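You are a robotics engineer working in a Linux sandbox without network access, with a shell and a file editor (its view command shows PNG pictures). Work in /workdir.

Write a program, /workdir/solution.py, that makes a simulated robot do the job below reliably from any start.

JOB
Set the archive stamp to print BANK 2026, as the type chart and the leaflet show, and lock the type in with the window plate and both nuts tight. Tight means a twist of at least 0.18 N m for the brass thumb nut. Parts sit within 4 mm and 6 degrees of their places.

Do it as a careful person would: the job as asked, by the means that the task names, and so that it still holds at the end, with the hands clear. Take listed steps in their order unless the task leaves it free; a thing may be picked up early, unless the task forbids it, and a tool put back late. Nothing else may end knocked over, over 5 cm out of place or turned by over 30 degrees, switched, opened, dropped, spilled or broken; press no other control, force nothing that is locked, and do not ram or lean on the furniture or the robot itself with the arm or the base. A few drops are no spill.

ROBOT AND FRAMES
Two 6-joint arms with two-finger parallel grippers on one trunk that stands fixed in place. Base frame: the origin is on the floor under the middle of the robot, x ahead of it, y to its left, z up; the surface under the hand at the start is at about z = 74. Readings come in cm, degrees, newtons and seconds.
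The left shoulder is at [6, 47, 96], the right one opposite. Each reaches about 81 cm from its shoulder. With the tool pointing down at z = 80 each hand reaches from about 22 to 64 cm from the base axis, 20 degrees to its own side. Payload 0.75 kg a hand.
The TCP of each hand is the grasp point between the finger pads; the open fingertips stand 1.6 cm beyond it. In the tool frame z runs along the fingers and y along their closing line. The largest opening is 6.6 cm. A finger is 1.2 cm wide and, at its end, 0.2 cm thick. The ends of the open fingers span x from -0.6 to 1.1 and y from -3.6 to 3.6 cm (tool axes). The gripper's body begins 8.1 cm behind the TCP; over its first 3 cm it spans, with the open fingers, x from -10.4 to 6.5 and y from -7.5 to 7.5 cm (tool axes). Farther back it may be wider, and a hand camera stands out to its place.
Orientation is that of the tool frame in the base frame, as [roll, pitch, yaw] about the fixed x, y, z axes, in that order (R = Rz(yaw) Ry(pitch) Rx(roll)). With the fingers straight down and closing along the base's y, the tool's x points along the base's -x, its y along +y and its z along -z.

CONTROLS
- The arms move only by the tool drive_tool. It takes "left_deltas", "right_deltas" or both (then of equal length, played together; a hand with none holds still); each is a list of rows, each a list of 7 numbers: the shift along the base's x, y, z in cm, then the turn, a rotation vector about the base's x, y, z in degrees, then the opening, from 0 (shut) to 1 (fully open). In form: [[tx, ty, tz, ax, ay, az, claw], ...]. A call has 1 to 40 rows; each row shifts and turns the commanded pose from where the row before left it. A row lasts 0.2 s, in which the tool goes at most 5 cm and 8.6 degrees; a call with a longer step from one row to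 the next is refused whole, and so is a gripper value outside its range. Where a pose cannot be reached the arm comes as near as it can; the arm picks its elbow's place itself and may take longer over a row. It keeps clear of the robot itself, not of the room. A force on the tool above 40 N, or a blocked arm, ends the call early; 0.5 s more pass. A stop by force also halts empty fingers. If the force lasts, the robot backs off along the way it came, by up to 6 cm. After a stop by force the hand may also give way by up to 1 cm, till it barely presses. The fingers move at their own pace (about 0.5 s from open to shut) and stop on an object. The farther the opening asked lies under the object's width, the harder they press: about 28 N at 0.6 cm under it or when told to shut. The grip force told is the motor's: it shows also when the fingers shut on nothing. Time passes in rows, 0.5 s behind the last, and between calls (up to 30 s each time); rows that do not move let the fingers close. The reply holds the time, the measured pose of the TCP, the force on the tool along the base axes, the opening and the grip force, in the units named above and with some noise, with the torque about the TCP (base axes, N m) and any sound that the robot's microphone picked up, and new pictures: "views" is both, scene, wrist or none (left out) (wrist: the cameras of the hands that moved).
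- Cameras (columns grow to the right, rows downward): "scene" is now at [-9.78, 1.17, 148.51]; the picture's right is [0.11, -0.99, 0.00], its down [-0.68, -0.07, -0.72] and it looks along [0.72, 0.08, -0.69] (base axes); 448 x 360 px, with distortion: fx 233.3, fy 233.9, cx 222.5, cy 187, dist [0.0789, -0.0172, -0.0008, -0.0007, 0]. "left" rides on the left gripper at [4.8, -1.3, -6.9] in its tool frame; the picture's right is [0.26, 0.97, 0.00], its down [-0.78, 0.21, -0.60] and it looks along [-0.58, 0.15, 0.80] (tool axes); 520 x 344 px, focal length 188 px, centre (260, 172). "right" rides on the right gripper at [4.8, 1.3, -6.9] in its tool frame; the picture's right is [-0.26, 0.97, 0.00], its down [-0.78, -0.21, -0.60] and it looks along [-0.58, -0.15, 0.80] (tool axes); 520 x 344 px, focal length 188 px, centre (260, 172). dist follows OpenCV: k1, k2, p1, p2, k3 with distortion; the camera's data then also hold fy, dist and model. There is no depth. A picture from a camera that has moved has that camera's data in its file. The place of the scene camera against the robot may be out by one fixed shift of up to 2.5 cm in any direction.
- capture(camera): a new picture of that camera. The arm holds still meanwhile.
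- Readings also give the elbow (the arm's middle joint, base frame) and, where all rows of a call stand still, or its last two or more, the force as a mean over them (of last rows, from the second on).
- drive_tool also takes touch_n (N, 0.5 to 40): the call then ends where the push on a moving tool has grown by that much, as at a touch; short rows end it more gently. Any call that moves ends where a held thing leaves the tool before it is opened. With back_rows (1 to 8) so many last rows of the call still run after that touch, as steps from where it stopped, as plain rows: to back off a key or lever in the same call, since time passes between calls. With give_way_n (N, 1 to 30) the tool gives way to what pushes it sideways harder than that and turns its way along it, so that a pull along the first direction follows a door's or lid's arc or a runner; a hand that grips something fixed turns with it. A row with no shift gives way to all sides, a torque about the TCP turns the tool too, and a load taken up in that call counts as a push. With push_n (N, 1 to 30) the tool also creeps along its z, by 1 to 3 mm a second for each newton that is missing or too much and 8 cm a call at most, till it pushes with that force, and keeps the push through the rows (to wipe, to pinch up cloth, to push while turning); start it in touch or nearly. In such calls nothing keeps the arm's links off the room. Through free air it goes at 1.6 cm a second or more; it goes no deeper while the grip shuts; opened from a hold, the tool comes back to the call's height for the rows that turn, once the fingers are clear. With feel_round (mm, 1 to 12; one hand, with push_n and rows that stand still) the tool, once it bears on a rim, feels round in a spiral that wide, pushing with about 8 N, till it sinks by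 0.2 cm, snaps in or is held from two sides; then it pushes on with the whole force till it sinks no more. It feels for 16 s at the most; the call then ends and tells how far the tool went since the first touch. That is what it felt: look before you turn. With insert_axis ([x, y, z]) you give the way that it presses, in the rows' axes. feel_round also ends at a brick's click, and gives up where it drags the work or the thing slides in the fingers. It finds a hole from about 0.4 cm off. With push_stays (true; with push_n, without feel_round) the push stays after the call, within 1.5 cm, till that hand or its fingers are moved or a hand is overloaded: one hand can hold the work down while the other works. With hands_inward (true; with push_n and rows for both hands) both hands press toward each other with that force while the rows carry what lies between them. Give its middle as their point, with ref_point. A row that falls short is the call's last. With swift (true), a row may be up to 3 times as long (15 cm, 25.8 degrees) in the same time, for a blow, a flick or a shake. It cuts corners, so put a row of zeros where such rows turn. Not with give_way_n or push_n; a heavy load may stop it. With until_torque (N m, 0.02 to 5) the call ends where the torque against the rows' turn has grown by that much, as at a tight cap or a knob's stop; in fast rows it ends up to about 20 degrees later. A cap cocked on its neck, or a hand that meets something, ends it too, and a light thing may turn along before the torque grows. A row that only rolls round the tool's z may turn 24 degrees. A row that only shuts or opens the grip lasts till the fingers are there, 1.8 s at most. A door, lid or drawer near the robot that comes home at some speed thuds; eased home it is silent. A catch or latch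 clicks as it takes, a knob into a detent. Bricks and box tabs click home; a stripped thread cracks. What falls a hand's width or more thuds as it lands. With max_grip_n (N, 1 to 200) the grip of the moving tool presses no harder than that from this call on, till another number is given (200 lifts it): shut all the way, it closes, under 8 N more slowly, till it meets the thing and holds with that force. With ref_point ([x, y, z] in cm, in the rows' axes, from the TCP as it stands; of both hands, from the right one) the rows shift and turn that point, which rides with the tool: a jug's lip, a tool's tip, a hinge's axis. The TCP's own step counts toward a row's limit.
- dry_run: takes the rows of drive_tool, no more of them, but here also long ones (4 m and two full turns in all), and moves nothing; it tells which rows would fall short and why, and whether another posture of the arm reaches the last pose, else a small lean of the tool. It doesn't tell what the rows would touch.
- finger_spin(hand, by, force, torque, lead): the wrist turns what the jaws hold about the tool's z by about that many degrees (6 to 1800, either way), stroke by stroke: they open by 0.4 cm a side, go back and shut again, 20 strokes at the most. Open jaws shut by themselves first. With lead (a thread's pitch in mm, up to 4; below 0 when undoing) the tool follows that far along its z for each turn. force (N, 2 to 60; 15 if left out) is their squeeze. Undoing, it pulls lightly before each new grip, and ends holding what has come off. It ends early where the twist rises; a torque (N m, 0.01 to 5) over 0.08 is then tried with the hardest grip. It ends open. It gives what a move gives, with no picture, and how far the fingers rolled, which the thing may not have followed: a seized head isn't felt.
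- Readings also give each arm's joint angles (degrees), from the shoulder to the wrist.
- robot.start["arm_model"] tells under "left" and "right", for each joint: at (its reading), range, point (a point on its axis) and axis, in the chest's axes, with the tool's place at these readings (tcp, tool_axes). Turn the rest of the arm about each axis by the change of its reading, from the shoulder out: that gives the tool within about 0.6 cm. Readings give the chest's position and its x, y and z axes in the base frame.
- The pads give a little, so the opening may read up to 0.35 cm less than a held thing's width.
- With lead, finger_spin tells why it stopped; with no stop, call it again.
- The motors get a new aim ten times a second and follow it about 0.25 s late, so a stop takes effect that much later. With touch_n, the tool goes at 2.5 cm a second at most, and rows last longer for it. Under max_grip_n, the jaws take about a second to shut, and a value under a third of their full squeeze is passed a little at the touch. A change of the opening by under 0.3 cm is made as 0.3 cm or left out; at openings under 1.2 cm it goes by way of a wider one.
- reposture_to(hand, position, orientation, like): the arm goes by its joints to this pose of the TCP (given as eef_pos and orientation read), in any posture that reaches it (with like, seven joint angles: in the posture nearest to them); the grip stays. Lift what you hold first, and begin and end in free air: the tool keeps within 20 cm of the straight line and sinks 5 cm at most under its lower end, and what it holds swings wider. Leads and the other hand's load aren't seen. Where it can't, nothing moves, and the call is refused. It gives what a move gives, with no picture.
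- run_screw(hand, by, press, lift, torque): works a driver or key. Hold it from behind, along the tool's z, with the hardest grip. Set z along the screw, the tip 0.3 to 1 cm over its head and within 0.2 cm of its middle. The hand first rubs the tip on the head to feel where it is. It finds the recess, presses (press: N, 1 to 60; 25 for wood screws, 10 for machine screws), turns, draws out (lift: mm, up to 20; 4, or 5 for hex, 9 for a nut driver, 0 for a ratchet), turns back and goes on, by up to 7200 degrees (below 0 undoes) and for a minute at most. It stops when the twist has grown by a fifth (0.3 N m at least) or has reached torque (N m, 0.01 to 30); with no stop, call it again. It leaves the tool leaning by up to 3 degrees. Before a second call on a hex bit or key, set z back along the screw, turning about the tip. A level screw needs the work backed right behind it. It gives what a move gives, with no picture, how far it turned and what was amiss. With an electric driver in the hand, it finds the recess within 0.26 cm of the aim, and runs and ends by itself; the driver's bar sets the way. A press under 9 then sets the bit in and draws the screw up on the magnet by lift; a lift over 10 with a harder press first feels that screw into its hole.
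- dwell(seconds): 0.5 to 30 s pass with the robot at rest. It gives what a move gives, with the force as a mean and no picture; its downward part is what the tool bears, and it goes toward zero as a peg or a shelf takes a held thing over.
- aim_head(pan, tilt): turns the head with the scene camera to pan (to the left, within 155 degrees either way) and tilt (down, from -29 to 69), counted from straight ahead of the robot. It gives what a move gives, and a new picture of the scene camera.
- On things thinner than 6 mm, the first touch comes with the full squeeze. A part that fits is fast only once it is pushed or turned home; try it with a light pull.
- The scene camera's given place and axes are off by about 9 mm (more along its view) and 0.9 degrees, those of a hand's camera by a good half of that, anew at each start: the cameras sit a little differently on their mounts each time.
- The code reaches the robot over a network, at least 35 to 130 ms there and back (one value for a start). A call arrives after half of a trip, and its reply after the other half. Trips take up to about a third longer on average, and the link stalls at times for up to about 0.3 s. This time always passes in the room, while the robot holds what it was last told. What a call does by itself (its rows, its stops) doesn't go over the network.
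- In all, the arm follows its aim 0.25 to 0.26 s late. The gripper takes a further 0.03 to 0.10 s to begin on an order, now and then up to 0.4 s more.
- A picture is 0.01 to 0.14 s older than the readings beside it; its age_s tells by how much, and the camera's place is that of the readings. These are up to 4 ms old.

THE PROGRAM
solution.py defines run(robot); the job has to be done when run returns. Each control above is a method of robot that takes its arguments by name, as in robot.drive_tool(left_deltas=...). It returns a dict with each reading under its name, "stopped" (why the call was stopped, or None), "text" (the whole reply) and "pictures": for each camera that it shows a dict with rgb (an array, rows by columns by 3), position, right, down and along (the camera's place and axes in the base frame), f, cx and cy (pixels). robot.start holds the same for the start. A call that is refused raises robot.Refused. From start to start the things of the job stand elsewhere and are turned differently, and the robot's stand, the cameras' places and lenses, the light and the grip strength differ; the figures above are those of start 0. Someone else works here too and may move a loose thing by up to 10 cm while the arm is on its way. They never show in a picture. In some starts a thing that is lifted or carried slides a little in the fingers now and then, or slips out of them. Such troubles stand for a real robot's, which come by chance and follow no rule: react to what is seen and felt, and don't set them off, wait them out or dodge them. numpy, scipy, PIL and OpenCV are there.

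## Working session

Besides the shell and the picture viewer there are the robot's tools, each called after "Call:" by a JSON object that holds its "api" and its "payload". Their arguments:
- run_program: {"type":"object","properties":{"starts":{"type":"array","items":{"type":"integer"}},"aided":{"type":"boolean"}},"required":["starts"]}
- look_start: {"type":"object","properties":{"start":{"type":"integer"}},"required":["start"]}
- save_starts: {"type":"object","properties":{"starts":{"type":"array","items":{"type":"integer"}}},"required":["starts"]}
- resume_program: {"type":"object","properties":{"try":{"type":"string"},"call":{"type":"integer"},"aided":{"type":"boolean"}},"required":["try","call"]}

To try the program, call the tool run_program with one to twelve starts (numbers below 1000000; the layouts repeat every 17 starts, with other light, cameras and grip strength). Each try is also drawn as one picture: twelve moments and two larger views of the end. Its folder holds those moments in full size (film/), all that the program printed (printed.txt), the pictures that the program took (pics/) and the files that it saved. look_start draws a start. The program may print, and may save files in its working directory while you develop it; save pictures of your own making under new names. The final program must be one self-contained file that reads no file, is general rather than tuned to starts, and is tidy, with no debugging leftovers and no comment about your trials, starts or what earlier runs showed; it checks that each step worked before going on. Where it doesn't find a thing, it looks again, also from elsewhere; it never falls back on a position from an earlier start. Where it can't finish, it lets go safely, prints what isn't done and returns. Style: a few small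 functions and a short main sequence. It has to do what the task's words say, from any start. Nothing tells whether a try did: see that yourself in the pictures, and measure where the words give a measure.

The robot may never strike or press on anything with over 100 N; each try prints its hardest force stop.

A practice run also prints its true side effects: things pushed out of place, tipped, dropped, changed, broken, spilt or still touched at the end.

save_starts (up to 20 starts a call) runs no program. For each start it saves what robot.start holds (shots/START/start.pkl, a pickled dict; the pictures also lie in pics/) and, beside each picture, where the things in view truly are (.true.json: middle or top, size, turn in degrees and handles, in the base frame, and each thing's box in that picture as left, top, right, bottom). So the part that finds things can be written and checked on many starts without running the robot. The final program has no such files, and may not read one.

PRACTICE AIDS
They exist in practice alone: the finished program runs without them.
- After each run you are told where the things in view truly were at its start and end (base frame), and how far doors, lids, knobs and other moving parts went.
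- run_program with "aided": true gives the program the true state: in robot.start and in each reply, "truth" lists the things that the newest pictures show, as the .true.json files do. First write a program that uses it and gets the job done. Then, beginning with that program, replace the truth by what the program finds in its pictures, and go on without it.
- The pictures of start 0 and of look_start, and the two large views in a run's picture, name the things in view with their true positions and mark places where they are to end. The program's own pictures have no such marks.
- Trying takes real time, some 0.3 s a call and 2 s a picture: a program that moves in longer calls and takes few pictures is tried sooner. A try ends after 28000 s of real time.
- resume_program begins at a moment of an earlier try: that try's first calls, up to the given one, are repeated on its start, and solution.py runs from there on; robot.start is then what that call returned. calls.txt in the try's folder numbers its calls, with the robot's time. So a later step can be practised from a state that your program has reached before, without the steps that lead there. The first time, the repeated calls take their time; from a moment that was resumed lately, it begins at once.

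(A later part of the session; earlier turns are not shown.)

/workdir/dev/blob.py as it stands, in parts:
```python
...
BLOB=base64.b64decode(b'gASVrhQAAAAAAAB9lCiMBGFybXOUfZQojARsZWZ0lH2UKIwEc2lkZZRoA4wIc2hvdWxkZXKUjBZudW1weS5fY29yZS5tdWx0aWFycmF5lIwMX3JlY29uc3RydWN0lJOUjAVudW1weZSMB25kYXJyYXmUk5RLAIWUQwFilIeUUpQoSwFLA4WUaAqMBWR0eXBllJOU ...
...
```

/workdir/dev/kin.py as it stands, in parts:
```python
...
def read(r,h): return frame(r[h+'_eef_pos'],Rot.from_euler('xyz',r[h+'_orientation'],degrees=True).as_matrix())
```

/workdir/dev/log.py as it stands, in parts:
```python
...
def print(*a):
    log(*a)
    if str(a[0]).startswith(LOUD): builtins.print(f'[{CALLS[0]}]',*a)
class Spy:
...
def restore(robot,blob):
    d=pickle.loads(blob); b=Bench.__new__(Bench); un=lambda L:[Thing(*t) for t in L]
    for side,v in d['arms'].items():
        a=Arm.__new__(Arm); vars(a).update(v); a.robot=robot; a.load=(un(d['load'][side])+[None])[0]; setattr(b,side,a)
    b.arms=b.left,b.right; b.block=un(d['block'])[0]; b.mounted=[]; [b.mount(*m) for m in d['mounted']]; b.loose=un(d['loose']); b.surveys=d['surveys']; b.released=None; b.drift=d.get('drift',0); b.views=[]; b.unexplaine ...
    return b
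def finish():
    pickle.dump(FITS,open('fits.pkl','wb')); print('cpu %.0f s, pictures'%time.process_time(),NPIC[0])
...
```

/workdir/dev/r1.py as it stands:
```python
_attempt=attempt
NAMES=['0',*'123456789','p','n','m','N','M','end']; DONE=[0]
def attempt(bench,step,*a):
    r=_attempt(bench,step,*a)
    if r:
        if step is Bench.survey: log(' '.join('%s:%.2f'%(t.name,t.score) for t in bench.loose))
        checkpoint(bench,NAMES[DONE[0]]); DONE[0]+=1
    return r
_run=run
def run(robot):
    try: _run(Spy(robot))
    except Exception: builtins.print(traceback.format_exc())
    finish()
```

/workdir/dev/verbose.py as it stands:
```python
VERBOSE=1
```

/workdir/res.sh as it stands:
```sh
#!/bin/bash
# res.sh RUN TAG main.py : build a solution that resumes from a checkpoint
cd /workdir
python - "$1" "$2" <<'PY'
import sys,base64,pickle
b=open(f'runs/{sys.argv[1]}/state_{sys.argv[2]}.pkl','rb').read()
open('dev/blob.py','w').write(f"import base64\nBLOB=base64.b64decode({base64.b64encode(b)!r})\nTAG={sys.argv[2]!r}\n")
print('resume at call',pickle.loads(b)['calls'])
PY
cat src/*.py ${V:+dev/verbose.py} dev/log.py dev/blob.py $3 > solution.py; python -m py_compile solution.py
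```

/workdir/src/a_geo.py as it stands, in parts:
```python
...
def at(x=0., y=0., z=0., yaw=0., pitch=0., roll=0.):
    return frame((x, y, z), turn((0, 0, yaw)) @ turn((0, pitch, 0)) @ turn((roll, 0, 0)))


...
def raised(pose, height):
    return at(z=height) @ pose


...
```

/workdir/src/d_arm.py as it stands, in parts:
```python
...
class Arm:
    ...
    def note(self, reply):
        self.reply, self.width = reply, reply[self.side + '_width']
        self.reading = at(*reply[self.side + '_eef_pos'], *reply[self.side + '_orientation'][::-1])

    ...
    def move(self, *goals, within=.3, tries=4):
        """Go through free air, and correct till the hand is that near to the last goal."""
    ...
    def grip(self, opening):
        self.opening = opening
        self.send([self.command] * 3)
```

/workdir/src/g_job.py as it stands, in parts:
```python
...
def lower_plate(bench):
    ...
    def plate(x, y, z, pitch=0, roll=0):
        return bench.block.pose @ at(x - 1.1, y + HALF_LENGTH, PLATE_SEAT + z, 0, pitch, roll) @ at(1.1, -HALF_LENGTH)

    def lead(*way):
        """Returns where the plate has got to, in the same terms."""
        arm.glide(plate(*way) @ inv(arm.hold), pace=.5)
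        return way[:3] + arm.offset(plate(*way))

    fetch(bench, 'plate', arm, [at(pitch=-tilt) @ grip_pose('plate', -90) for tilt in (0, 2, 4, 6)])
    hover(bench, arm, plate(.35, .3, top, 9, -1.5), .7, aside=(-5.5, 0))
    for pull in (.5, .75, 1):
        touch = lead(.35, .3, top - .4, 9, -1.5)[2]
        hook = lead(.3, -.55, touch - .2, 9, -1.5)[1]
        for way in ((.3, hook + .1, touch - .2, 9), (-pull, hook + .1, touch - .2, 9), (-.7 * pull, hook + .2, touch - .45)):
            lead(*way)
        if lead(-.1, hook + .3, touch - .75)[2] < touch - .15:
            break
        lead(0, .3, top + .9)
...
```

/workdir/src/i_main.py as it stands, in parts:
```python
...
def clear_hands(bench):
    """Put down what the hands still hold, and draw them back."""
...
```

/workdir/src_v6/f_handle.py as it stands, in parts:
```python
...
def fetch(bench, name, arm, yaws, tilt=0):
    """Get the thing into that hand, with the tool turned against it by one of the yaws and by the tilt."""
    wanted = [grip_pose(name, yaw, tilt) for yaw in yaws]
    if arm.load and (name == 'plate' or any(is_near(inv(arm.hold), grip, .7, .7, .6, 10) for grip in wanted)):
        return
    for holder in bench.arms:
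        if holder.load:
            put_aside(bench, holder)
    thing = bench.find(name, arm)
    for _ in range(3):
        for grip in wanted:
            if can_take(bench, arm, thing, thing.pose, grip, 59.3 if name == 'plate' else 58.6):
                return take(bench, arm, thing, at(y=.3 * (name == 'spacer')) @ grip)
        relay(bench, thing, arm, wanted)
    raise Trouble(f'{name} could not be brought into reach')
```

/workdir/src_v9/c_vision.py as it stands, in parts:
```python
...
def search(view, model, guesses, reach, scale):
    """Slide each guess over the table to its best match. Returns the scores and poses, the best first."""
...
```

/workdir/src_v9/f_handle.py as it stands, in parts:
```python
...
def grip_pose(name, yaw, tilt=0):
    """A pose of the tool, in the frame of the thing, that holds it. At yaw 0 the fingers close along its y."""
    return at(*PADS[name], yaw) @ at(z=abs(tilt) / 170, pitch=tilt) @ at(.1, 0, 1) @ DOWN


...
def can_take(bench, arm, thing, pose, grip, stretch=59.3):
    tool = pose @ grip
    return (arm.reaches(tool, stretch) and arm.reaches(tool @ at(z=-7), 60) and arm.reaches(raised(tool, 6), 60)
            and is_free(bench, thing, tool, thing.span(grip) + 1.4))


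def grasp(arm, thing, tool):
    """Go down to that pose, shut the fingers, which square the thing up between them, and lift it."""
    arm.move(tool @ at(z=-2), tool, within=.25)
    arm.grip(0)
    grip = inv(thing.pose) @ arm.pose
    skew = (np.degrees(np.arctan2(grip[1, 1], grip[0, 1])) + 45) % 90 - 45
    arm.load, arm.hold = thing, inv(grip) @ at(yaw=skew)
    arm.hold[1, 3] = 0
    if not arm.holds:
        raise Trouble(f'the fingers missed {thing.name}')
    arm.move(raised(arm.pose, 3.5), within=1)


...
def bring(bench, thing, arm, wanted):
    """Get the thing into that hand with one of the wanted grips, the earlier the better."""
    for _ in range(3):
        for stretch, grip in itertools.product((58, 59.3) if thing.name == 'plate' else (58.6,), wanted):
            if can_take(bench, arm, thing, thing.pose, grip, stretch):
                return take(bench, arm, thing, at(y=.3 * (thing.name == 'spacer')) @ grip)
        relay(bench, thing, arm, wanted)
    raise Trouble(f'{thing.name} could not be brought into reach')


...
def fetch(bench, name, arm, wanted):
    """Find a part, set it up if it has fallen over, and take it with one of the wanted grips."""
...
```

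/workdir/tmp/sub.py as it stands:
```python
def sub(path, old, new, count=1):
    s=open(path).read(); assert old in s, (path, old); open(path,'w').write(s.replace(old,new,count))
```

View /workdir/tmp/v.png

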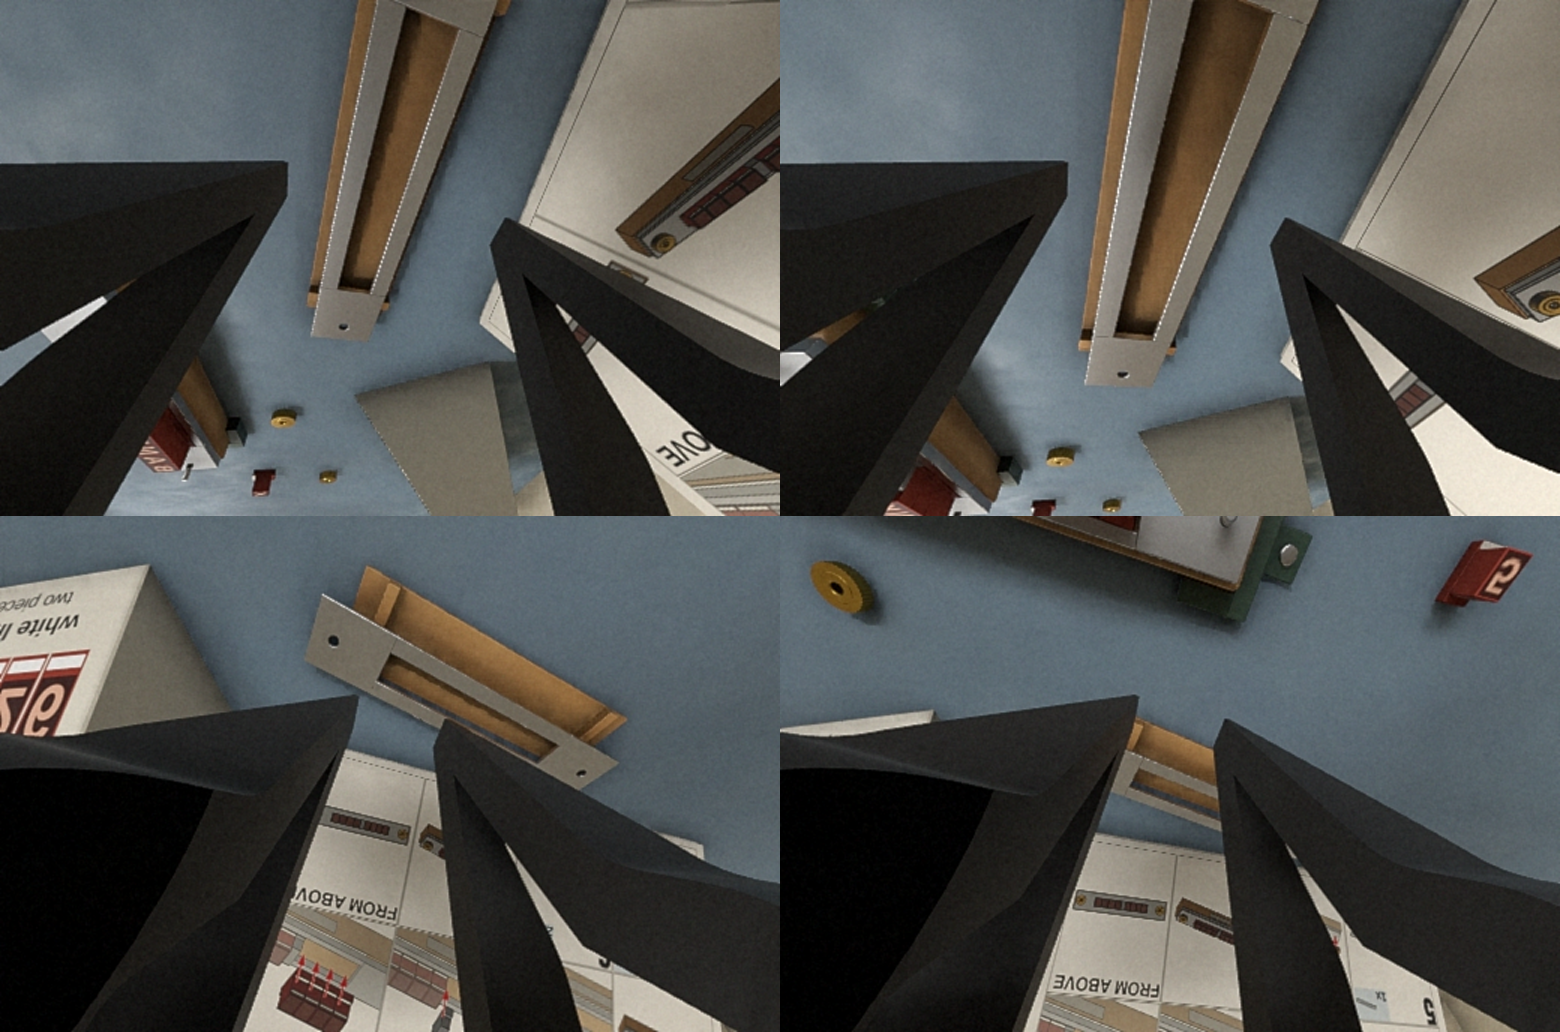

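```bash
cd /workdir && cp solution.py tmp/final_075.py && sed -i "s/^NAMES=\['0',\*'123456789','p','n','m','N','M'\]; DONE/NAMES=['0',*'123456789','p','n','m','N','M','end']; DONE/" dev/r1.py && head -3 dev/r1.py && ./mk.sh dev/r1.py && cat src/b_models.py | head -150
```

```text
_attempt=attempt
NAMES=['0',*'123456789','p','n','m','N','M','end']; DONE=[0]
def attempt(bench,step,*a):


# ---------------------------------------------------------------- the shapes of the things
# Origins lie in the middle of the underside; x points to the back, y to the left.

TABLE, STEEL, WOOD, GREEN, BLACK = (98, 116, 128), (120, 118, 112), (160, 112, 60), (36, 54, 38), (35, 35, 35)
RED, WHITE, DARK, INK, BRASS = (125, 42, 34), (195, 192, 185), (62, 40, 38), (215, 170, 140), (140, 105, 35)
SHINE = (235, 235, 235)
FLOOR, RIM, HALF_WIDTH, HALF_LENGTH = 3., 3.7, 1.55, 7.5  # the channel in the block
STUD_Y, STUD_TOP, PLATE_SEAT, PLATE_THICKNESS, REST_HEIGHT = 11.3, 5.1, 3.77, .4, 1.3
WIDTH = dict(B=1.8, A=1.9, N=1.9, K=1.8, X=1.9, spacer=1., **dict.fromkeys('0256', 1.6))
STROKES = {  # the mirrored faces of the type, as pairs of y and x in tenths of a millimetre
    'B': [[-45, 4, 16, 4, 37, 23, 38, 48, 14, 59, -47, 59, -47, -54, 16, -54, 41, -47, 48, -22, 35, -3, 11, 5]],
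    'A': [[53, -60, 9, 63, -8, 63, -52, -59], [30, -20, -32, -20]],
    'N': [[45, 66, 48, -58, 33, -56, -36, 63, -52, 67, -48, -57]],
    'K': [[-43, 60, -44, -55], [40, 60, -30, -7], [-3, 6, 45, -56]],
    'X': [[47, 68, -52, -64], [-48, 71, 53, -66]],
    '0': [[-2, 72, 23, 64, 35, 31, 35, -25, 21, -56, -2, -63, -25, -56, -39, -25, -40, 30, -29, 62, -4, 72]],
    '2': [[-38, 44, -28, 61, -1, 68, 28, 61, 37, 38, 24, 10, -37, -47, -45, -63, 43, -61]],
    '5': [[35, 66, -35, 66, -39, 2, 4, 16, 32, 8, 42, -27, 32, -55, -7, -65, -43, -44]],
    '6': [[36, 53, 4, 71, -26, 57, -40, 18, -39, -29, -23, -56, 2, -64, 30, -56, 41, -25, 30, 7, 3, 14, -29, -2]]}


class Model:
    """Flat faces, each given as its corners and its colour."""

    def __init__(self, faces):
        self.faces, self.points = faces, np.concatenate([corners for corners, _ in faces])
        self.starts = np.cumsum([0] + [len(corners) for corners, _ in faces])
        self.colours = np.float32([colour for _, colour in faces])
        normals = np.array([np.cross(corners, np.roll(corners, -1, 0)).sum(0) for corners, _ in faces])
        self.normals = normals / norm(normals, axis=1, keepdims=True)


def rect(xs, ys, z):
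    """xs and ys are pairs of limits, or half sizes."""
    (x0, x1), (y0, y1) = ((-v, v) if np.isscalar(v) else sorted(v) for v in (xs, ys))
    return np.array([[x0, y0, z], [x1, y0, z], [x1, y1, z], [x0, y1, z]], float)


def ring(radius, z, y=0., corners=12):
    angles = np.arange(corners) * 2 * np.pi / corners
    return np.c_[radius * np.cos(angles), y + radius * np.sin(angles), np.full(corners, z)]


def prism(low, high, colour, shade=.7):
    side = np.multiply(colour, shade)
    walls = [(np.array([low[i - 1], low[i], high[i], high[i - 1]]), side) for i in range(len(low))]
    return [(high, colour), (low[::-1], side)] + walls


def box(xs, ys, z0, z1, colour, shade=.7):
    return prism(rect(xs, ys, z0), rect(xs, ys, z1), colour, shade)


def front(x, y, z0, z1):
    return np.array([[x, y, z0], [x, -y, z0], [x, -y, z1], [x, y, z1]])


def placed(faces, pose):
    return [(apply(pose, corners), colour) for corners, colour in faces]


def window(outer, inner, z0, z1):
    """A steel frame. The bevels that face the front shine."""
    faces = [(rect((x, x + .06), y, z1 + .002), SHINE) for x, y in (inner, (-outer[0], outer[1]))]
    for s in (-1, 1):
        faces += box((s * inner[0], s * outer[0]), inner[1], z0, z1, STEEL)
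        faces += box(outer[0], (s * inner[1], s * outer[1]), z0, z1, STEEL)
    return faces


def block_faces():
    faces = box(2.5, 13.1, 0, FLOOR - .2, WOOD)[2:] + prism(rect(2.5, 13.1, FLOOR - .2), rect(2.3, 12.9, FLOOR), WOOD, 1)
    faces += window((2.15, 12.8), (HALF_WIDTH, HALF_LENGTH), FLOOR, RIM)
    faces += box((-2.51, -2.15), 7.4, FLOOR - .2, FLOOR + .01, (170, 170, 165)) + [(front(-2.51, 3.4, 1, 2.3), STEEL)]
    for s in (-1, 1):
        rings = [ring(r, z, s * STUD_Y, 10) for r, z in ((.3, RIM), (.3, 4.1), (.3, 4.95), (.2, STUD_TOP))]
        for low, high, shade in zip(rings, rings[1:], (.7, 1.2, 1.1)):
            faces += prism(low, high, STEEL, shade)
        faces += box(3.83, (s * 13.15, s * 14.5), 0, 1.14, GREEN) + box(1.25, (s * 14.5, s * 16.66), 0, .2, GREEN)
        faces += [(ring(.5, .52, s * 15.66), STEEL)]
        for xs in ((2.55, 3.83), (-2.55, -3.83)):
            faces += box(xs, (s * 9.98, s * 13.15), 0, 1.14, GREEN)
    return faces


def glyph_picture(name):
    strokes = [np.int32(stroke).reshape(-1, 2) + 100 for stroke in STROKES[name]]
    return cv2.polylines(np.zeros((200, 200), np.uint8), strokes, False, 1, 22)


def glyph(name, z):
    """The outline of a glyph, holes included, as one polygon."""
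    loops = [cv2.approxPolyDP(c, 1.5, True)[:, 0] for c in cv2.findContours(glyph_picture(name), cv2.RETR_LIST, 1)[0]]
    y, x = (np.concatenate([np.r_[loop, loop[:1], loops[0][:1]] for loop in loops]).T - 100) / 100
    return np.c_[x, y, np.full(len(x), z)]


def type_faces(name):
    half = WIDTH.get(name, 1.75) / 2
    if name == 'spacer':
        faces = box(1.5, half, 0, .73, (104, 106, 106), .55) + box(1.1, half, .73, 2, (140, 142, 141), .53)
    else:
        faces = box(1.5, half, 0, .73, RED, .5) + box(1.1, half, .73, 2.6, RED, .62)
        faces += [(rect((-1.49, -1.1), half - .04, .735), WHITE), (front(-1.105, half - .04, 2.05, 2.39), WHITE)]
        faces += [(rect(1.035, half - .065, 2.602), DARK)]
        faces += [(glyph(name, 2.604), INK) if name in STROKES else (rect(.75, half - .35, 2.604), (135, 100, 85))]
    return placed(faces, frame((0, 0, .036), np.eye(3) * .972))  # rounded edges make it look a little smaller


def plate_faces():
    holes = [(ring(.37, PLATE_THICKNESS + .002, y), (50, 55, 60)) for y in (-STUD_Y, STUD_Y)]
    return window((2.3, 12.8), (1.14, 7.54), 0, PLATE_THICKNESS) + holes


def rest_faces():
    return box(3, 11, 0, .3, WOOD) + [face for y in (-9, 9) for face in box(3, (y - .37, y + .37), .3, 1.29, WOOD)]


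def nut_faces():
    """A disc with a faint ring on top and a collar underneath."""
    faces = prism(ring(1.27, .19, 0, 24), ring(1.27, 1.07, 0, 24), BRASS, .6)
    for height, shade, pose in ((.03, 1.2, at(z=1.07)), (.19, .6, at(z=.19, pitch=180))):
        boss = prism(ring(.78, 0, 0, 16), ring(.75, height, 0, 16), BRASS, shade)
        faces += placed(boss + [(ring(.35, height + .002), (35, 30, 15))], pose)
    return faces


def toppled(name, yaw, angle):
    """The model of a part that has been turned by yaw and has then fallen toward the front by that angle."""
    model, attitude = MODELS[name], at(pitch=-angle) @ at(yaw=yaw)
    points = apply(attitude, model.points)
    middle = (points.min(0) + points.max(0)) / 2
    before, after = (np.interp(model.normals @ up, (0, 1), (.4, 1)) for up in ((0, 0, 1), attitude[2, :3]))
    faces = [(corners, np.multiply(colour, light)) for (corners, colour), light in zip(model.faces, after / before)]
    return Model(placed(faces, at(*-middle[:2], -points[:, 2].min()) @ attitude))


def finger_faces(width):
    """The ends of both fingers, in the tool frame."""
    base = np.array([[-1.16, 0, -3], [2, 0, -3], [1.79, 1.71, -3], [-.95, 1.71, -3]]) + (0, width / 2 + .1, 0)
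    tip = np.array([[-.28, 0, 1.6], [.75, 0, 1.6], [.72, .2, 1.6], [-.25, .2, 1.6]]) + (0, width / 2 + .1, 0)
    return prism(base, tip, BLACK, 1) + prism(base[::-1] * (1, -1, 1), tip[::-1] * (1, -1, 1), BLACK, 1)


def finger_hulls(width):
    """Convex sets of points that enclose the whole fingers, in the tool frame."""
    parts = ([(.75, .22, 1.6), (-.28, .22, 1.6), (-2.2, 3.1, -7.5), (2, 1.7, -3), (2, 3.1, -7.5)],
             [(1.7, 1.5, -2.2), (.1, 1.7, -3), (-.9, 3.4, -7.5), (2.6, 3.4, -7.5), (2.6, 2.3, -4.2), (2.35, 1.9, -3.2)])
```

Call:
{"api": "run_program", "payload": {"starts": [134]}}

```text
start 134: the program ran to its end; ended at 1234 s after 675 calls; force stops 0; side effects: none; picture: runs/076_start134/film.png
truly, at the start (base frame, cm): letter b type middle [52.8, 36.7, 75.3], turned -98.0 degrees; letter a type middle [41.4, -9.6, 75.3], turned -89.0 degrees; letter n type middle [36.5, 31.2, 75.3], turned -120.0 degrees; letter k type middle [44.2, -26.0, 75.3], turned -61.0 degrees; type spacer middle [35.9, 26.6, 75.0], turned -103.0 degrees; figure two type middle [50.0, -19.9, 75.3], turned -89.0 degrees; figure nought type middle [52.4, 28.5, 75.3], turned -65.0 degrees; figure two type middle [42.9, 40.6, 75.3], turned -91.0 degrees; figure six type middle [53.6, -4.8, 75.3], turned -61.0 degrees; window plate middle [61.8, 27.9, 75.5], turned -100.0 degrees; brass thumb nut middle [53.5, 0.4, 74.5], turned 121.0 degrees; brass thumb nut middle [57.9, -18.8, 74.5], turned 84.0 degrees; stamp block middle [45.0, 10.0, 76.6], turned -90.0 degrees; letter x type middle [49.0, -16.5, 75.3], turned -97.0 degrees; figure five type middle [43.0, 36.5, 75.3], turned -86.0 degrees; plate rest middle [61.8, 27.9, 74.6], turned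 -100.0 degrees
truly, at the end (base frame, cm): letter b type middle [44.9, 3.4, 78.3], turned -90.0 degrees; letter a type middle [44.9, 5.2, 78.3], turned -90.0 degrees; letter n type middle [45.0, 7.1, 78.3], turned -90.0 degrees; letter k type middle [45.0, 9.0, 78.3], turned -90.0 degrees; figure two type middle [45.0, 14.8, 78.3], turned -90.0 degrees; figure nought type middle [45.0, 13.2, 78.3], turned -90.0 degrees; figure two type middle [45.0, 11.6, 78.3], turned -90.0 degrees; figure six type middle [45.0, 16.4, 78.3], turned -90.0 degrees; window plate middle [45.0, 10.0, 78.0], turned -90.0 degrees; brass thumb nut middle [45.1, 21.3, 78.7], turned 30.0 degrees; brass thumb nut middle [44.9, -1.3, 78.7], turned 125.0 degrees; figure five type middle [43.0, 36.5, 75.3], turned -86.0 degrees; letter x type middle [49.0, -16.5, 75.3], turned -97.0 degrees; plate rest middle [61.9, 27.8, 74.6], turned -100.0 degrees; stamp block middle [45.0, 10.0, 76.6], turned -90.0 degrees
[303] Trouble: the fingers missed plate.
[675] The stamp is set and locked.
[675] cpu 139 s, pictures 143
```

```bash
cd /workdir && awk '/CHECKPOINT 9/{f=1} f{print; n++} n>22{exit}' runs/076_start134/dev.txt | cut -c1-220; echo ...; awk '/CHECKPOINT 9/{f=1} f&&/find_plate/{c++} c>=2{print; n++} n>22{exit}' runs/076_start134/dev.txt | cut -c1-220
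```

```text
[297] CHECKPOINT 9
[298]   l to [60.97 30.76 84.05] off [-0.09 0.02 -0.07 0.02 0.38 -0.06] w 6.19 sag [0.03 -1.40 -0.65 -0.14 0.42 0.14] fr [0.16 1.18 0.33 0.16 0.27 0.10]
[299]    find_plate 0.64 [-0.25 0.00 0.00] -10.5
[299]    fit plate 0.79 [0.05 0.07 -0.24 -1.25 0.05 -0.00]
[299]    error l [-0.38 0.22 -0.37 0.56 -2.92 -0.19]
[300]   l to [61.25 30.76 80.07] off [-0.14 0.07 -0.11 0.17 -0.01 0.10] w 6.19 sag [0.01 -1.52 -0.52 -0.06 0.12 0.06] fr [0.16 1.18 0.34 0.16 0.28 0.10]
[301]    fit plate 0.80 [-0.02 -0.04 0.01 0.01 -0.11 0.05]
[301]    error l [-0.37 0.22 -0.38 0.57 -2.81 -0.19]
[302]   l to [61.59 30.65 76.59] off [0.08 -0.04 0.12 -0.48 -0.18 0.02] w 6.19 sag [0.03 -1.38 -0.89 -0.14 0.33 0.14] fr [0.16 1.21 0.30 0.18 0.24 0.12]
[303]    grip 0 1.06
[303] Trouble: the fingers missed plate.
[304]    grip 2.46 2.46
[305]   l to [61.76 30.64 80.66] off [-0.08 0.02 -0.29 -0.02 0.41 -0.11] w 2.46 sag [-0.03 -1.31 -0.93 0.06 0.44 0.04] fr [0.15 1.23 0.31 0.13 0.21 0.10]
[306]    grip 4.68 4.68
[307]   l to [32.00 47.01 91.00] off [0.18 0.10 0.72 0.18 -1.51 -0.49] w 2.46 sag [-0.05 -1.48 -0.86 0.13 0.35 -0.05] fr [0.15 1.26 0.30 0.12 0.19 0.10]
[308]   r to [24.00 0.00 89.50] off [0.20 -0.20 -0.62 -0.64 0.19 -0.30] w 4.68 sag [-0.22 -0.58 -0.62 0.06 0.19 -0.03] fr [0.10 1.07 0.36 0.13 0.28 0.22]
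[310]   r to [33.00 -0.00 89.50] off [-0.16 0.07 -0.13 -0.33 0.29 0.20] w 4.68 sag [0.01 -1.05 -0.77 0.10 0.30 -0.06] fr [0.11 1.05 0.36 0.13 0.28 0.22]
[312]   r to [41.05 -1.32 89.54] off [-0.00 0.09 -0.11 0.00 0.10 0.25] w 4.68 sag [-0.11 -1.38 -0.39 0.02 -0.11 -0.01] fr [0.11 1.04 0.35 0.13 0.27 0.22]
[314]   r to [48.26 -2.99 89.32] off [0.02 -0.04 -0.08 -0.03 0.15 -0.31] w 4.68 sag [-0.12 -1.51 -0.24 -0.03 -0.16 0.11] fr [0.11 1.01 0.31 0.11 0.28 0.20]
[316]   r to [55.23 -4.31 88.76] off [0.09 -0.05 0.05 -0.10 -0.24 0.08] w 4.68 sag [-0.08 -1.61 -0.15 -0.04 -0.24 -0.11] fr [0.11 1.00 0.31 0.11 0.28 0.20]
[318]   r to [58.56 -19.77 89.60] off [-0.05 0.04 0.04 0.11 -0.03 -0.05] w 4.68 sag [-0.06 -1.59 -0.12 0.11 -0.19 -0.03] fr [0.11 1.00 0.31 0.12 0.28 0.20]
[320]   r to [51.00 -19.00 89.50] off [0.24 -0.05 -0.28 0.07 -0.01 -0.10] w 4.68 sag [-0.09 -1.44 -0.36 0.05 -0.05 -0.10] fr [0.11 1.01 0.32 0.12 0.28 0.20]
[322]   r to [42.00 -19.00 89.50] off [-0.01 -0.03 0.20 -0.04 -0.21 -0.20] w 4.68 sag [0.08 -1.86 -0.06 0.01 0.10 -0.00] fr [0.12 1.02 0.33 0.12 0.28 0.21]
...
[348]    find_plate 0.67 [18.25 18.25 -0.20] -12.0
[349]   l to [62.85 30.79 84.05] off [-0.25 0.11 -0.85 0.04 0.47 -0.22] w 6.16 sag [0.14 -0.93 -0.27 -0.19 -0.08 0.39] fr [0.15 1.16 0.36 0.11 0.22 0.10]
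[350]    find_plate 0.70 [-0.25 -0.50 0.00] -10.5
[350]    fit plate 0.76 [-0.02 0.19 -0.01 -0.32 -0.05 -0.62]
[350]    error l [-0.37 0.18 -0.36 0.89 -2.82 -0.20]
[351]   l to [62.98 30.39 80.07] off [-0.18 0.16 -0.49 0.14 0.59 -0.21] w 6.16 sag [0.07 -0.89 -1.07 -0.09 0.72 0.12] fr [0.15 1.16 0.33 0.11 0.19 0.10]
[352]   l to [62.98 30.39 80.07] off [-0.02 0.05 -0.33 -0.01 0.31 -0.21] w 6.16 sag [0.02 -1.02 -1.23 -0.07 0.74 -0.04] fr [0.16 1.13 0.36 0.12 0.19 0.14]
[353]    fit plate 0.67 [0.07 0.08 -0.30 -0.41 -0.03 0.14]
[353]    error l [-0.37 0.14 -0.04 1.30 -2.87 -0.21]
[354]   l to [63.42 30.39 76.59] off [-0.05 -0.00 -0.09 0.27 0.27 0.14] w 6.16 sag [-0.02 -1.23 -1.09 -0.01 0.67 -0.18] fr [0.17 1.18 0.33 0.13 0.19 0.17]
[355]    grip 0 4.51
[356]   l to [63.52 30.32 79.96] off [-0.28 0.15 -0.82 0.32 0.65 0.11] w 4.51 sag [0.02 -1.39 -0.85 -0.11 0.44 -0.07] fr [0.17 1.14 0.30 0.15 0.25 0.16]
[357]   l to [39.46 13.48 84.87] off [0.09 -0.22 0.14 -0.24 -0.30 0.12] w 4.51 sag [0.01 -1.53 -1.27 -0.17 0.68 -0.04] fr [0.17 1.17 0.39 0.14 0.30 0.15]
[358]    fit block 0.88 [0.14 -0.07 0.39 1.24 -0.31 -0.21]
[358]    fit block 0.88 [0.15 -0.07 0.39 1.22 -0.31 -0.22]
[358]    error l [-0.47 0.42 -0.45 0.09 -2.56 0.04]
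[358]    fit plate 0.85 [-0.06 0.17 0.24 0.26 0.08 0.07]
[359]   l to [44.98 13.31 81.11] off [-0.04 0.08 0.09 0.13 0.01 -0.07] w 4.51 sag [0.12 -1.55 -0.99 -0.18 0.74 0.18] fr [0.17 1.17 0.40 0.14 0.30 0.15]
[360]    fit block 0.79 [-0.05 -0.06 0.03 -0.02 -0.10 0.06]
[360]    fit block 0.79 [-0.05 -0.06 0.03 -0.02 -0.10 0.06]
[360]    fit block 0.79 [-0.08 -0.07 0.03 -0.04 0.13 0.05]
[360]    fit block 0.79 [-0.05 -0.06 0.03 -0.02 -0.10 0.06]
[360]    fit block 0.79 [-0.05 -0.06 0.03 -0.02 -0.10 0.06]
```

```bash
cd /workdir && python - <<'E'
import glob,re
import numpy as np
num=lambda s:[float(x) for x in re.findall(r'-?\d+\.\d+',s)]
for f in sorted(glob.glob('runs/0[5-7]*/dev.txt')):
    L=open(f).read().split('\n')
    for i,l in enumerate(L):
        if re.search(r'grip 0 4\.[3-7]',l) and ' l to' in L[i-1]:
            a=num(L[i-1]); 
            if a[2]>77.5: continue
            ups=[num(x) for x in L[max(i-12,0):i] if ' l to' in x and 79.5<num(x)[2]<80.5]
            ft=[num(x) for x in L[i:i+40] if 'fit plate' in x][:2]
            if ups and len(ft)==2:
                tilt=np.degrees(np.hypot(a[0]-ups[-1][0],a[1]-ups[-1][1])/3.5)
                print(f[5:17],'xy %.1f %.1f tilt~%.0f offz %.2f  inhand dz %.2f %.2f  pitch %.1f  -> extra depth %.2f'%(a[0],a[1],tilt,a[5],ft[0][3],ft[1][3],ft[0][5],ft[0][3]+ft[1][3]-a[5]))
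E
```

```text
057_start100 xy 61.8 30.6 tilt~1 offz -0.21  inhand dz 0.09 0.01  pitch -0.2  -> extra depth 0.31
057_start101 xy 57.6 34.8 tilt~0 offz 0.10  inhand dz 0.05 0.01  pitch 0.0  -> extra depth -0.04
057_start102 xy 61.2 29.7 tilt~0 offz -0.11  inhand dz 0.03 -0.01  pitch -0.2  -> extra depth 0.13
057_start103 xy 55.9 38.2 tilt~1 offz 0.01  inhand dz -0.02 0.00  pitch -0.1  -> extra depth -0.03
057_start104 xy 58.1 32.2 tilt~2 offz 0.10  inhand dz 0.05 0.01  pitch 0.0  -> extra depth -0.04
057_start105 xy 60.9 27.9 tilt~1 offz -0.13  inhand dz -0.13 -0.03  pitch 0.1  -> extra depth -0.03
062_start106 xy 59.6 36.1 tilt~1 offz 0.04  inhand dz -0.61 -0.05  pitch -0.0  -> extra depth -0.70
062_start107 xy 60.2 41.4 tilt~2 offz -0.06  inhand dz -0.20 -0.01  pitch 0.5  -> extra depth -0.15
062_start108 xy 58.0 38.5 tilt~1 offz 0.05  inhand dz -0.27 -0.03  pitch 0.1  -> extra depth -0.35
062_start109 xy 61.8 29.6 tilt~2 offz -0.13  inhand dz 0.02 0.01  pitch 0.0  -> extra depth 0.16
062_start110 xy 56.3 36.7 tilt~2 offz 0.02  inhand dz -0.10 -0.04  pitch -0.2  -> extra depth -0.16
062_start111 xy 60.5 29.3 tilt~2 offz -0.03  inhand dz -0.04 -0.00  pitch -0.1  -> extra depth -0.01
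062_start112 xy 55.4 27.8 tilt~6 offz -0.08  inhand dz 0.05 -0.01  pitch -0.1  -> extra depth 0.12
062_start113 xy 57.5 36.1 tilt~1 offz -0.05  inhand dz -0.01 0.02  pitch -0.3  -> extra depth 0.06
063_start114 xy 59.4 27.8 tilt~0 offz 0.20  inhand dz -0.06 -0.03  pitch 0.0  -> extra depth -0.29
063_start115 xy 58.5 41.9 tilt~0 offz -0.04  inhand dz -0.03 0.00  pitch -0.1  -> extra depth 0.01
063_start118 xy 57.7 34.9 tilt~1 offz -0.12  inhand dz -0.04 -0.01  pitch -0.1  -> extra depth 0.07
063_start119 xy 61.1 29.8 tilt~0 offz -0.16  inhand dz -0.03 0.00  pitch -0.0  -> extra depth 0.13
063_start120 xy 55.9 38.1 tilt~1 offz -0.15  inhand dz 0.00 0.02  pitch 0.2  -> extra depth 0.17
063_start121 xy 58.2 32.0 tilt~2 offz 0.12  inhand dz -0.07 0.03  pitch -0.1  -> extra depth -0.16
063_start122 xy 60.9 27.8 tilt~1 offz 0.06  inhand dz -0.02 0.00  pitch -0.2  -> extra depth -0.08
064_start114 xy 59.2 28.0 tilt~2 offz 0.06  inhand dz -0.05 0.00  pitch 0.5  -> extra depth -0.11
064_start116 xy 59.2 37.3 tilt~2 offz 0.16  inhand dz 0.08 -0.02  pitch -0.3  -> extra depth -0.10
064_start117 xy 61.6 30.4 tilt~7 offz -0.31  inhand dz 0.03 -0.02  pitch -0.4  -> extra depth 0.32
064_start121 xy 58.1 32.2 tilt~2 offz -0.01  inhand dz -0.12 0.00  pitch 0.1  -> extra depth -0.11
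070_start123 xy 59.5 36.1 tilt~1 offz 0.03  inhand dz -0.03 0.01  pitch 0.2  -> extra depth -0.05
070_start124 xy 60.1 41.4 tilt~1 offz 0.02  inhand dz 0.01 0.01  pitch 0.9  -> extra depth 0.00
070_start125 xy 57.9 38.5 tilt~0 offz 0.00  inhand dz 0.02 -0.00  pitch 0.5  -> extra depth 0.02
070_start126 xy 61.5 29.6 tilt~1 offz -0.03  inhand dz 0.02 -0.01  pitch 0.0  -> extra depth 0.04
070_start127 xy 56.4 36.5 tilt~2 offz 0.02  inhand dz -0.08 0.00  pitch 0.4  -> extra depth -0.10
070_start128 xy 60.6 29.3 tilt~3 offz -0.14  inhand dz -0.01 -0.02  pitch 0.2  -> extra depth 0.11
076_start134 xy 63.4 30.4 tilt~7 offz -0.09  inhand dz 0.24 -0.01  pitch 0.1  -> extra depth 0.32
```

```bash
cd /workdir && grep -n "def span" -A8 src/*.py | cut -d- -f3- ; cat tmp/ed.py; python - <<'E'
import cv2,numpy as np
ims=[]
import glob
for s in (132,133):
    fs=sorted(glob.glob(f'runs/075_start{s}/pics/*_left.png'))
    ims.append(cv2.resize(cv2.imread(fs[-1]),None,fx=1.4,fy=1.4))
    fs=sorted(glob.glob(f'runs/075_start{s}/pics/*_right.png'))
    ims.append(cv2.resize(cv2.imread(fs[-1]),None,fx=1.4,fy=1.4))
cv2.imwrite('tmp/v.png',np.vstack([np.hstack(ims[:2]),np.hstack(ims[2:])]))
E
```

```text
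src/c_where.py:23:    def span(self, grip):
        """How wide the thing is between the fingers of a tool at that pose in its frame."""
        kind, yaw, _ = FALLEN.get(self.name, (self.name, 0, 0))
        if kind in ('nut', 'plate'):
            return 2.6 if kind == 'nut' else 4.6
        return 2.2 if abs(grip[0, 1]) > .7 or yaw % 180 else WIDTH.get(kind, 1.75)

    def distance(self, places):
        """From places on the table to the thing's outline."""
exec(open("/workdir/tmp/sub.py").read())
def cut(path,a,b,new):
    s=open(path).read(); i=s.index(a); j=s.index(b,i) if b else len(s); open(path,"w").write(s[:i]+new+s[j:])
A,M,V,W,B,H,G,N,D,I=["/workdir/src/"+n+".py" for n in ("a_geo","b_models","c_vision","c_where","e_bench","f_handle","g_job","h_nut","d_arm","i_main")]
```

View /workdir/tmp/v.png

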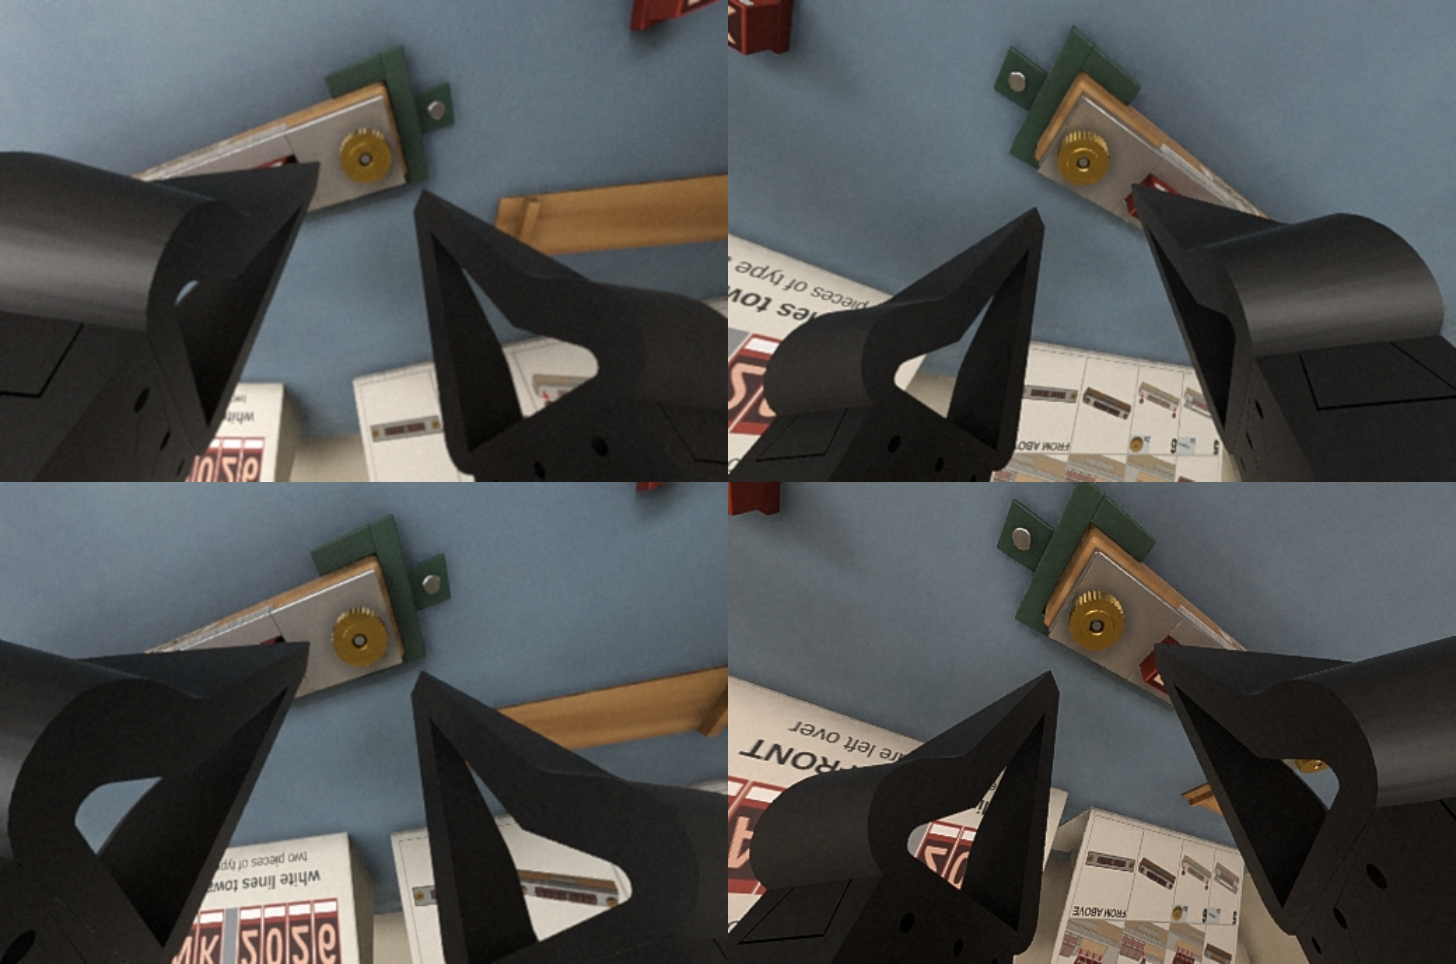

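```bash
cd /workdir && cp -r src src_v10 && python - <<'E'
exec(open('tmp/ed.py').read())
sub(H,'''def grasp(arm, thing, tool):
    """Go down to that pose, shut the fingers, which square the thing up between them, and lift it."""
    arm.move(tool @ at(z=-2), tool, within=.25)
    arm.grip(0)
''','''def feel_plate(arm, tool):
    """Shut only part way, so as not to push the plate off. If a finger slides over its thin edge, go deeper."""
    opening = arm.opening
    for depth in (.25, .5):
        arm.grip(3.8)
        if arm.width > 4.2:
            return
        arm.move(raised(tool, 1), within=1)
        arm.grip(opening)
        arm.move(raised(tool, -depth), within=.25)


def grasp(arm, thing, tool):
    """Go down to that pose, shut the fingers, which square the thing up between them, and lift it."""
    arm.move(tool @ at(z=-2), tool, within=.25)
    if thing.name == 'plate':
        feel_plate(arm, tool)
    arm.grip(0)
''')
sub(H,'''        for stretch, grip in itertools.product((58, 59.3) if thing.name == 'plate' else (58.6,), wanted):
            if can_take(bench, arm, thing, thing.pose, grip, stretch):
''','''        for grip in wanted:
            if can_take(bench, arm, thing, thing.pose, grip, 58.6):
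''')
sub(G,'''    fetch(bench, 'plate', arm, [at(pitch=-tilt) @ grip_pose('plate', -90) for tilt in (0, 2, 4, 6)])
''','''    leans = [at(z=-min(tilt / 30, .2), pitch=-tilt) for tilt in range(0, 13, 2)]  # deeper, as leaning lifts the far finger
    fetch(bench, 'plate', arm, [lean @ grip_pose('plate', -90) for lean in leans])
''')
E
cat > dev/r3.py <<'E'
_fp=feel_plate; FIRST=[1]
def feel_plate(arm,tool):
    if FIRST[0] and MODE:
        FIRST[0]=0
        if MODE==1:
            tool=raised(tool,.5); arm.move(tool,within=.2)
        if MODE==2:
            arm.move(raised(tool,.5),within=.2); return
    _fp(arm,tool)
def run(robot):
    robot=Spy(robot)
    try:
        bench=restore(robot,BLOB)
        for a in bench.arms: a.note(robot.start)
        if not attempt(bench,set_plate): builtins.print('GAVE UP')
        clear_hands(bench)
    except Exception: builtins.print(traceback.format_exc())
    finish()
E
(echo MODE=1; cat dev/r3.py) > dev/r3m.py; ./res.sh 076_start134 9 dev/r3m.py
```

```text
resume at call 297
```

Call:
{"api": "resume_program", "payload": {"try": "076_start134", "call": 297}}

```text
start 134: the program ran to its end; ended at 642 s after 46 calls; force stops 0; side effects: none; picture: runs/077_start134/film.png
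truly, at the start (base frame, cm): letter b type middle [52.8, 36.7, 75.3], turned -98.0 degrees; letter a type middle [41.4, -9.6, 75.3], turned -89.0 degrees; letter n type middle [36.5, 31.2, 75.3], turned -120.0 degrees; letter k type middle [44.2, -26.0, 75.3], turned -61.0 degrees; type spacer middle [35.9, 26.6, 75.0], turned -103.0 degrees; figure two type middle [50.0, -19.9, 75.3], turned -89.0 degrees; figure nought type middle [52.4, 28.5, 75.3], turned -65.0 degrees; figure two type middle [42.9, 40.6, 75.3], turned -91.0 degrees; figure six type middle [53.6, -4.8, 75.3], turned -61.0 degrees; window plate middle [61.8, 27.9, 75.5], turned -100.0 degrees; brass thumb nut middle [53.5, 0.4, 74.5], turned 121.0 degrees; brass thumb nut middle [57.9, -18.8, 74.5], turned 84.0 degrees; stamp block middle [45.0, 10.0, 76.6], turned -90.0 degrees; letter x type middle [49.0, -16.5, 75.3], turned -97.0 degrees; figure five type middle [43.0, 36.5, 75.3], turned -86.0 degrees; plate rest middle [61.8, 27.9, 74.6], turned -100.0 degrees
truly, at the end (base frame, cm): letter b type middle [44.9, 3.5, 78.3], turned -90.0 degrees; letter a type middle [44.9, 5.3, 78.3], turned -90.0 degrees; letter n type middle [44.9, 7.2, 78.3], turned -90.0 degrees; letter k type middle [44.9, 9.1, 78.3], turned -90.0 degrees; type spacer middle [44.9, 10.5, 78.0], turned -90.0 degrees; figure two type middle [44.9, 14.9, 78.3], turned -90.0 degrees; figure nought type middle [44.9, 13.3, 78.3], turned -90.0 degrees; figure two type middle [44.9, 11.8, 78.3], turned -90.0 degrees; figure six type middle [44.9, 16.5, 78.3], turned -90.0 degrees; window plate middle [44.9, 10.1, 78.2], turned -90.0 degrees; brass thumb nut middle [53.5, 0.4, 74.5], turned 121.0 degrees; brass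 thumb nut middle [57.9, -18.8, 74.5], turned 84.0 degrees; figure five type middle [43.0, 36.5, 75.3], turned -86.0 degrees; letter x type middle [49.0, -16.5, 75.3], turned -97.0 degrees; plate rest middle [61.8, 27.9, 74.6], turned -100.0 degrees; stamp block middle [44.9, 10.1, 76.6], turned -90.0 degrees
[343] cpu 10 s, pictures 5
```

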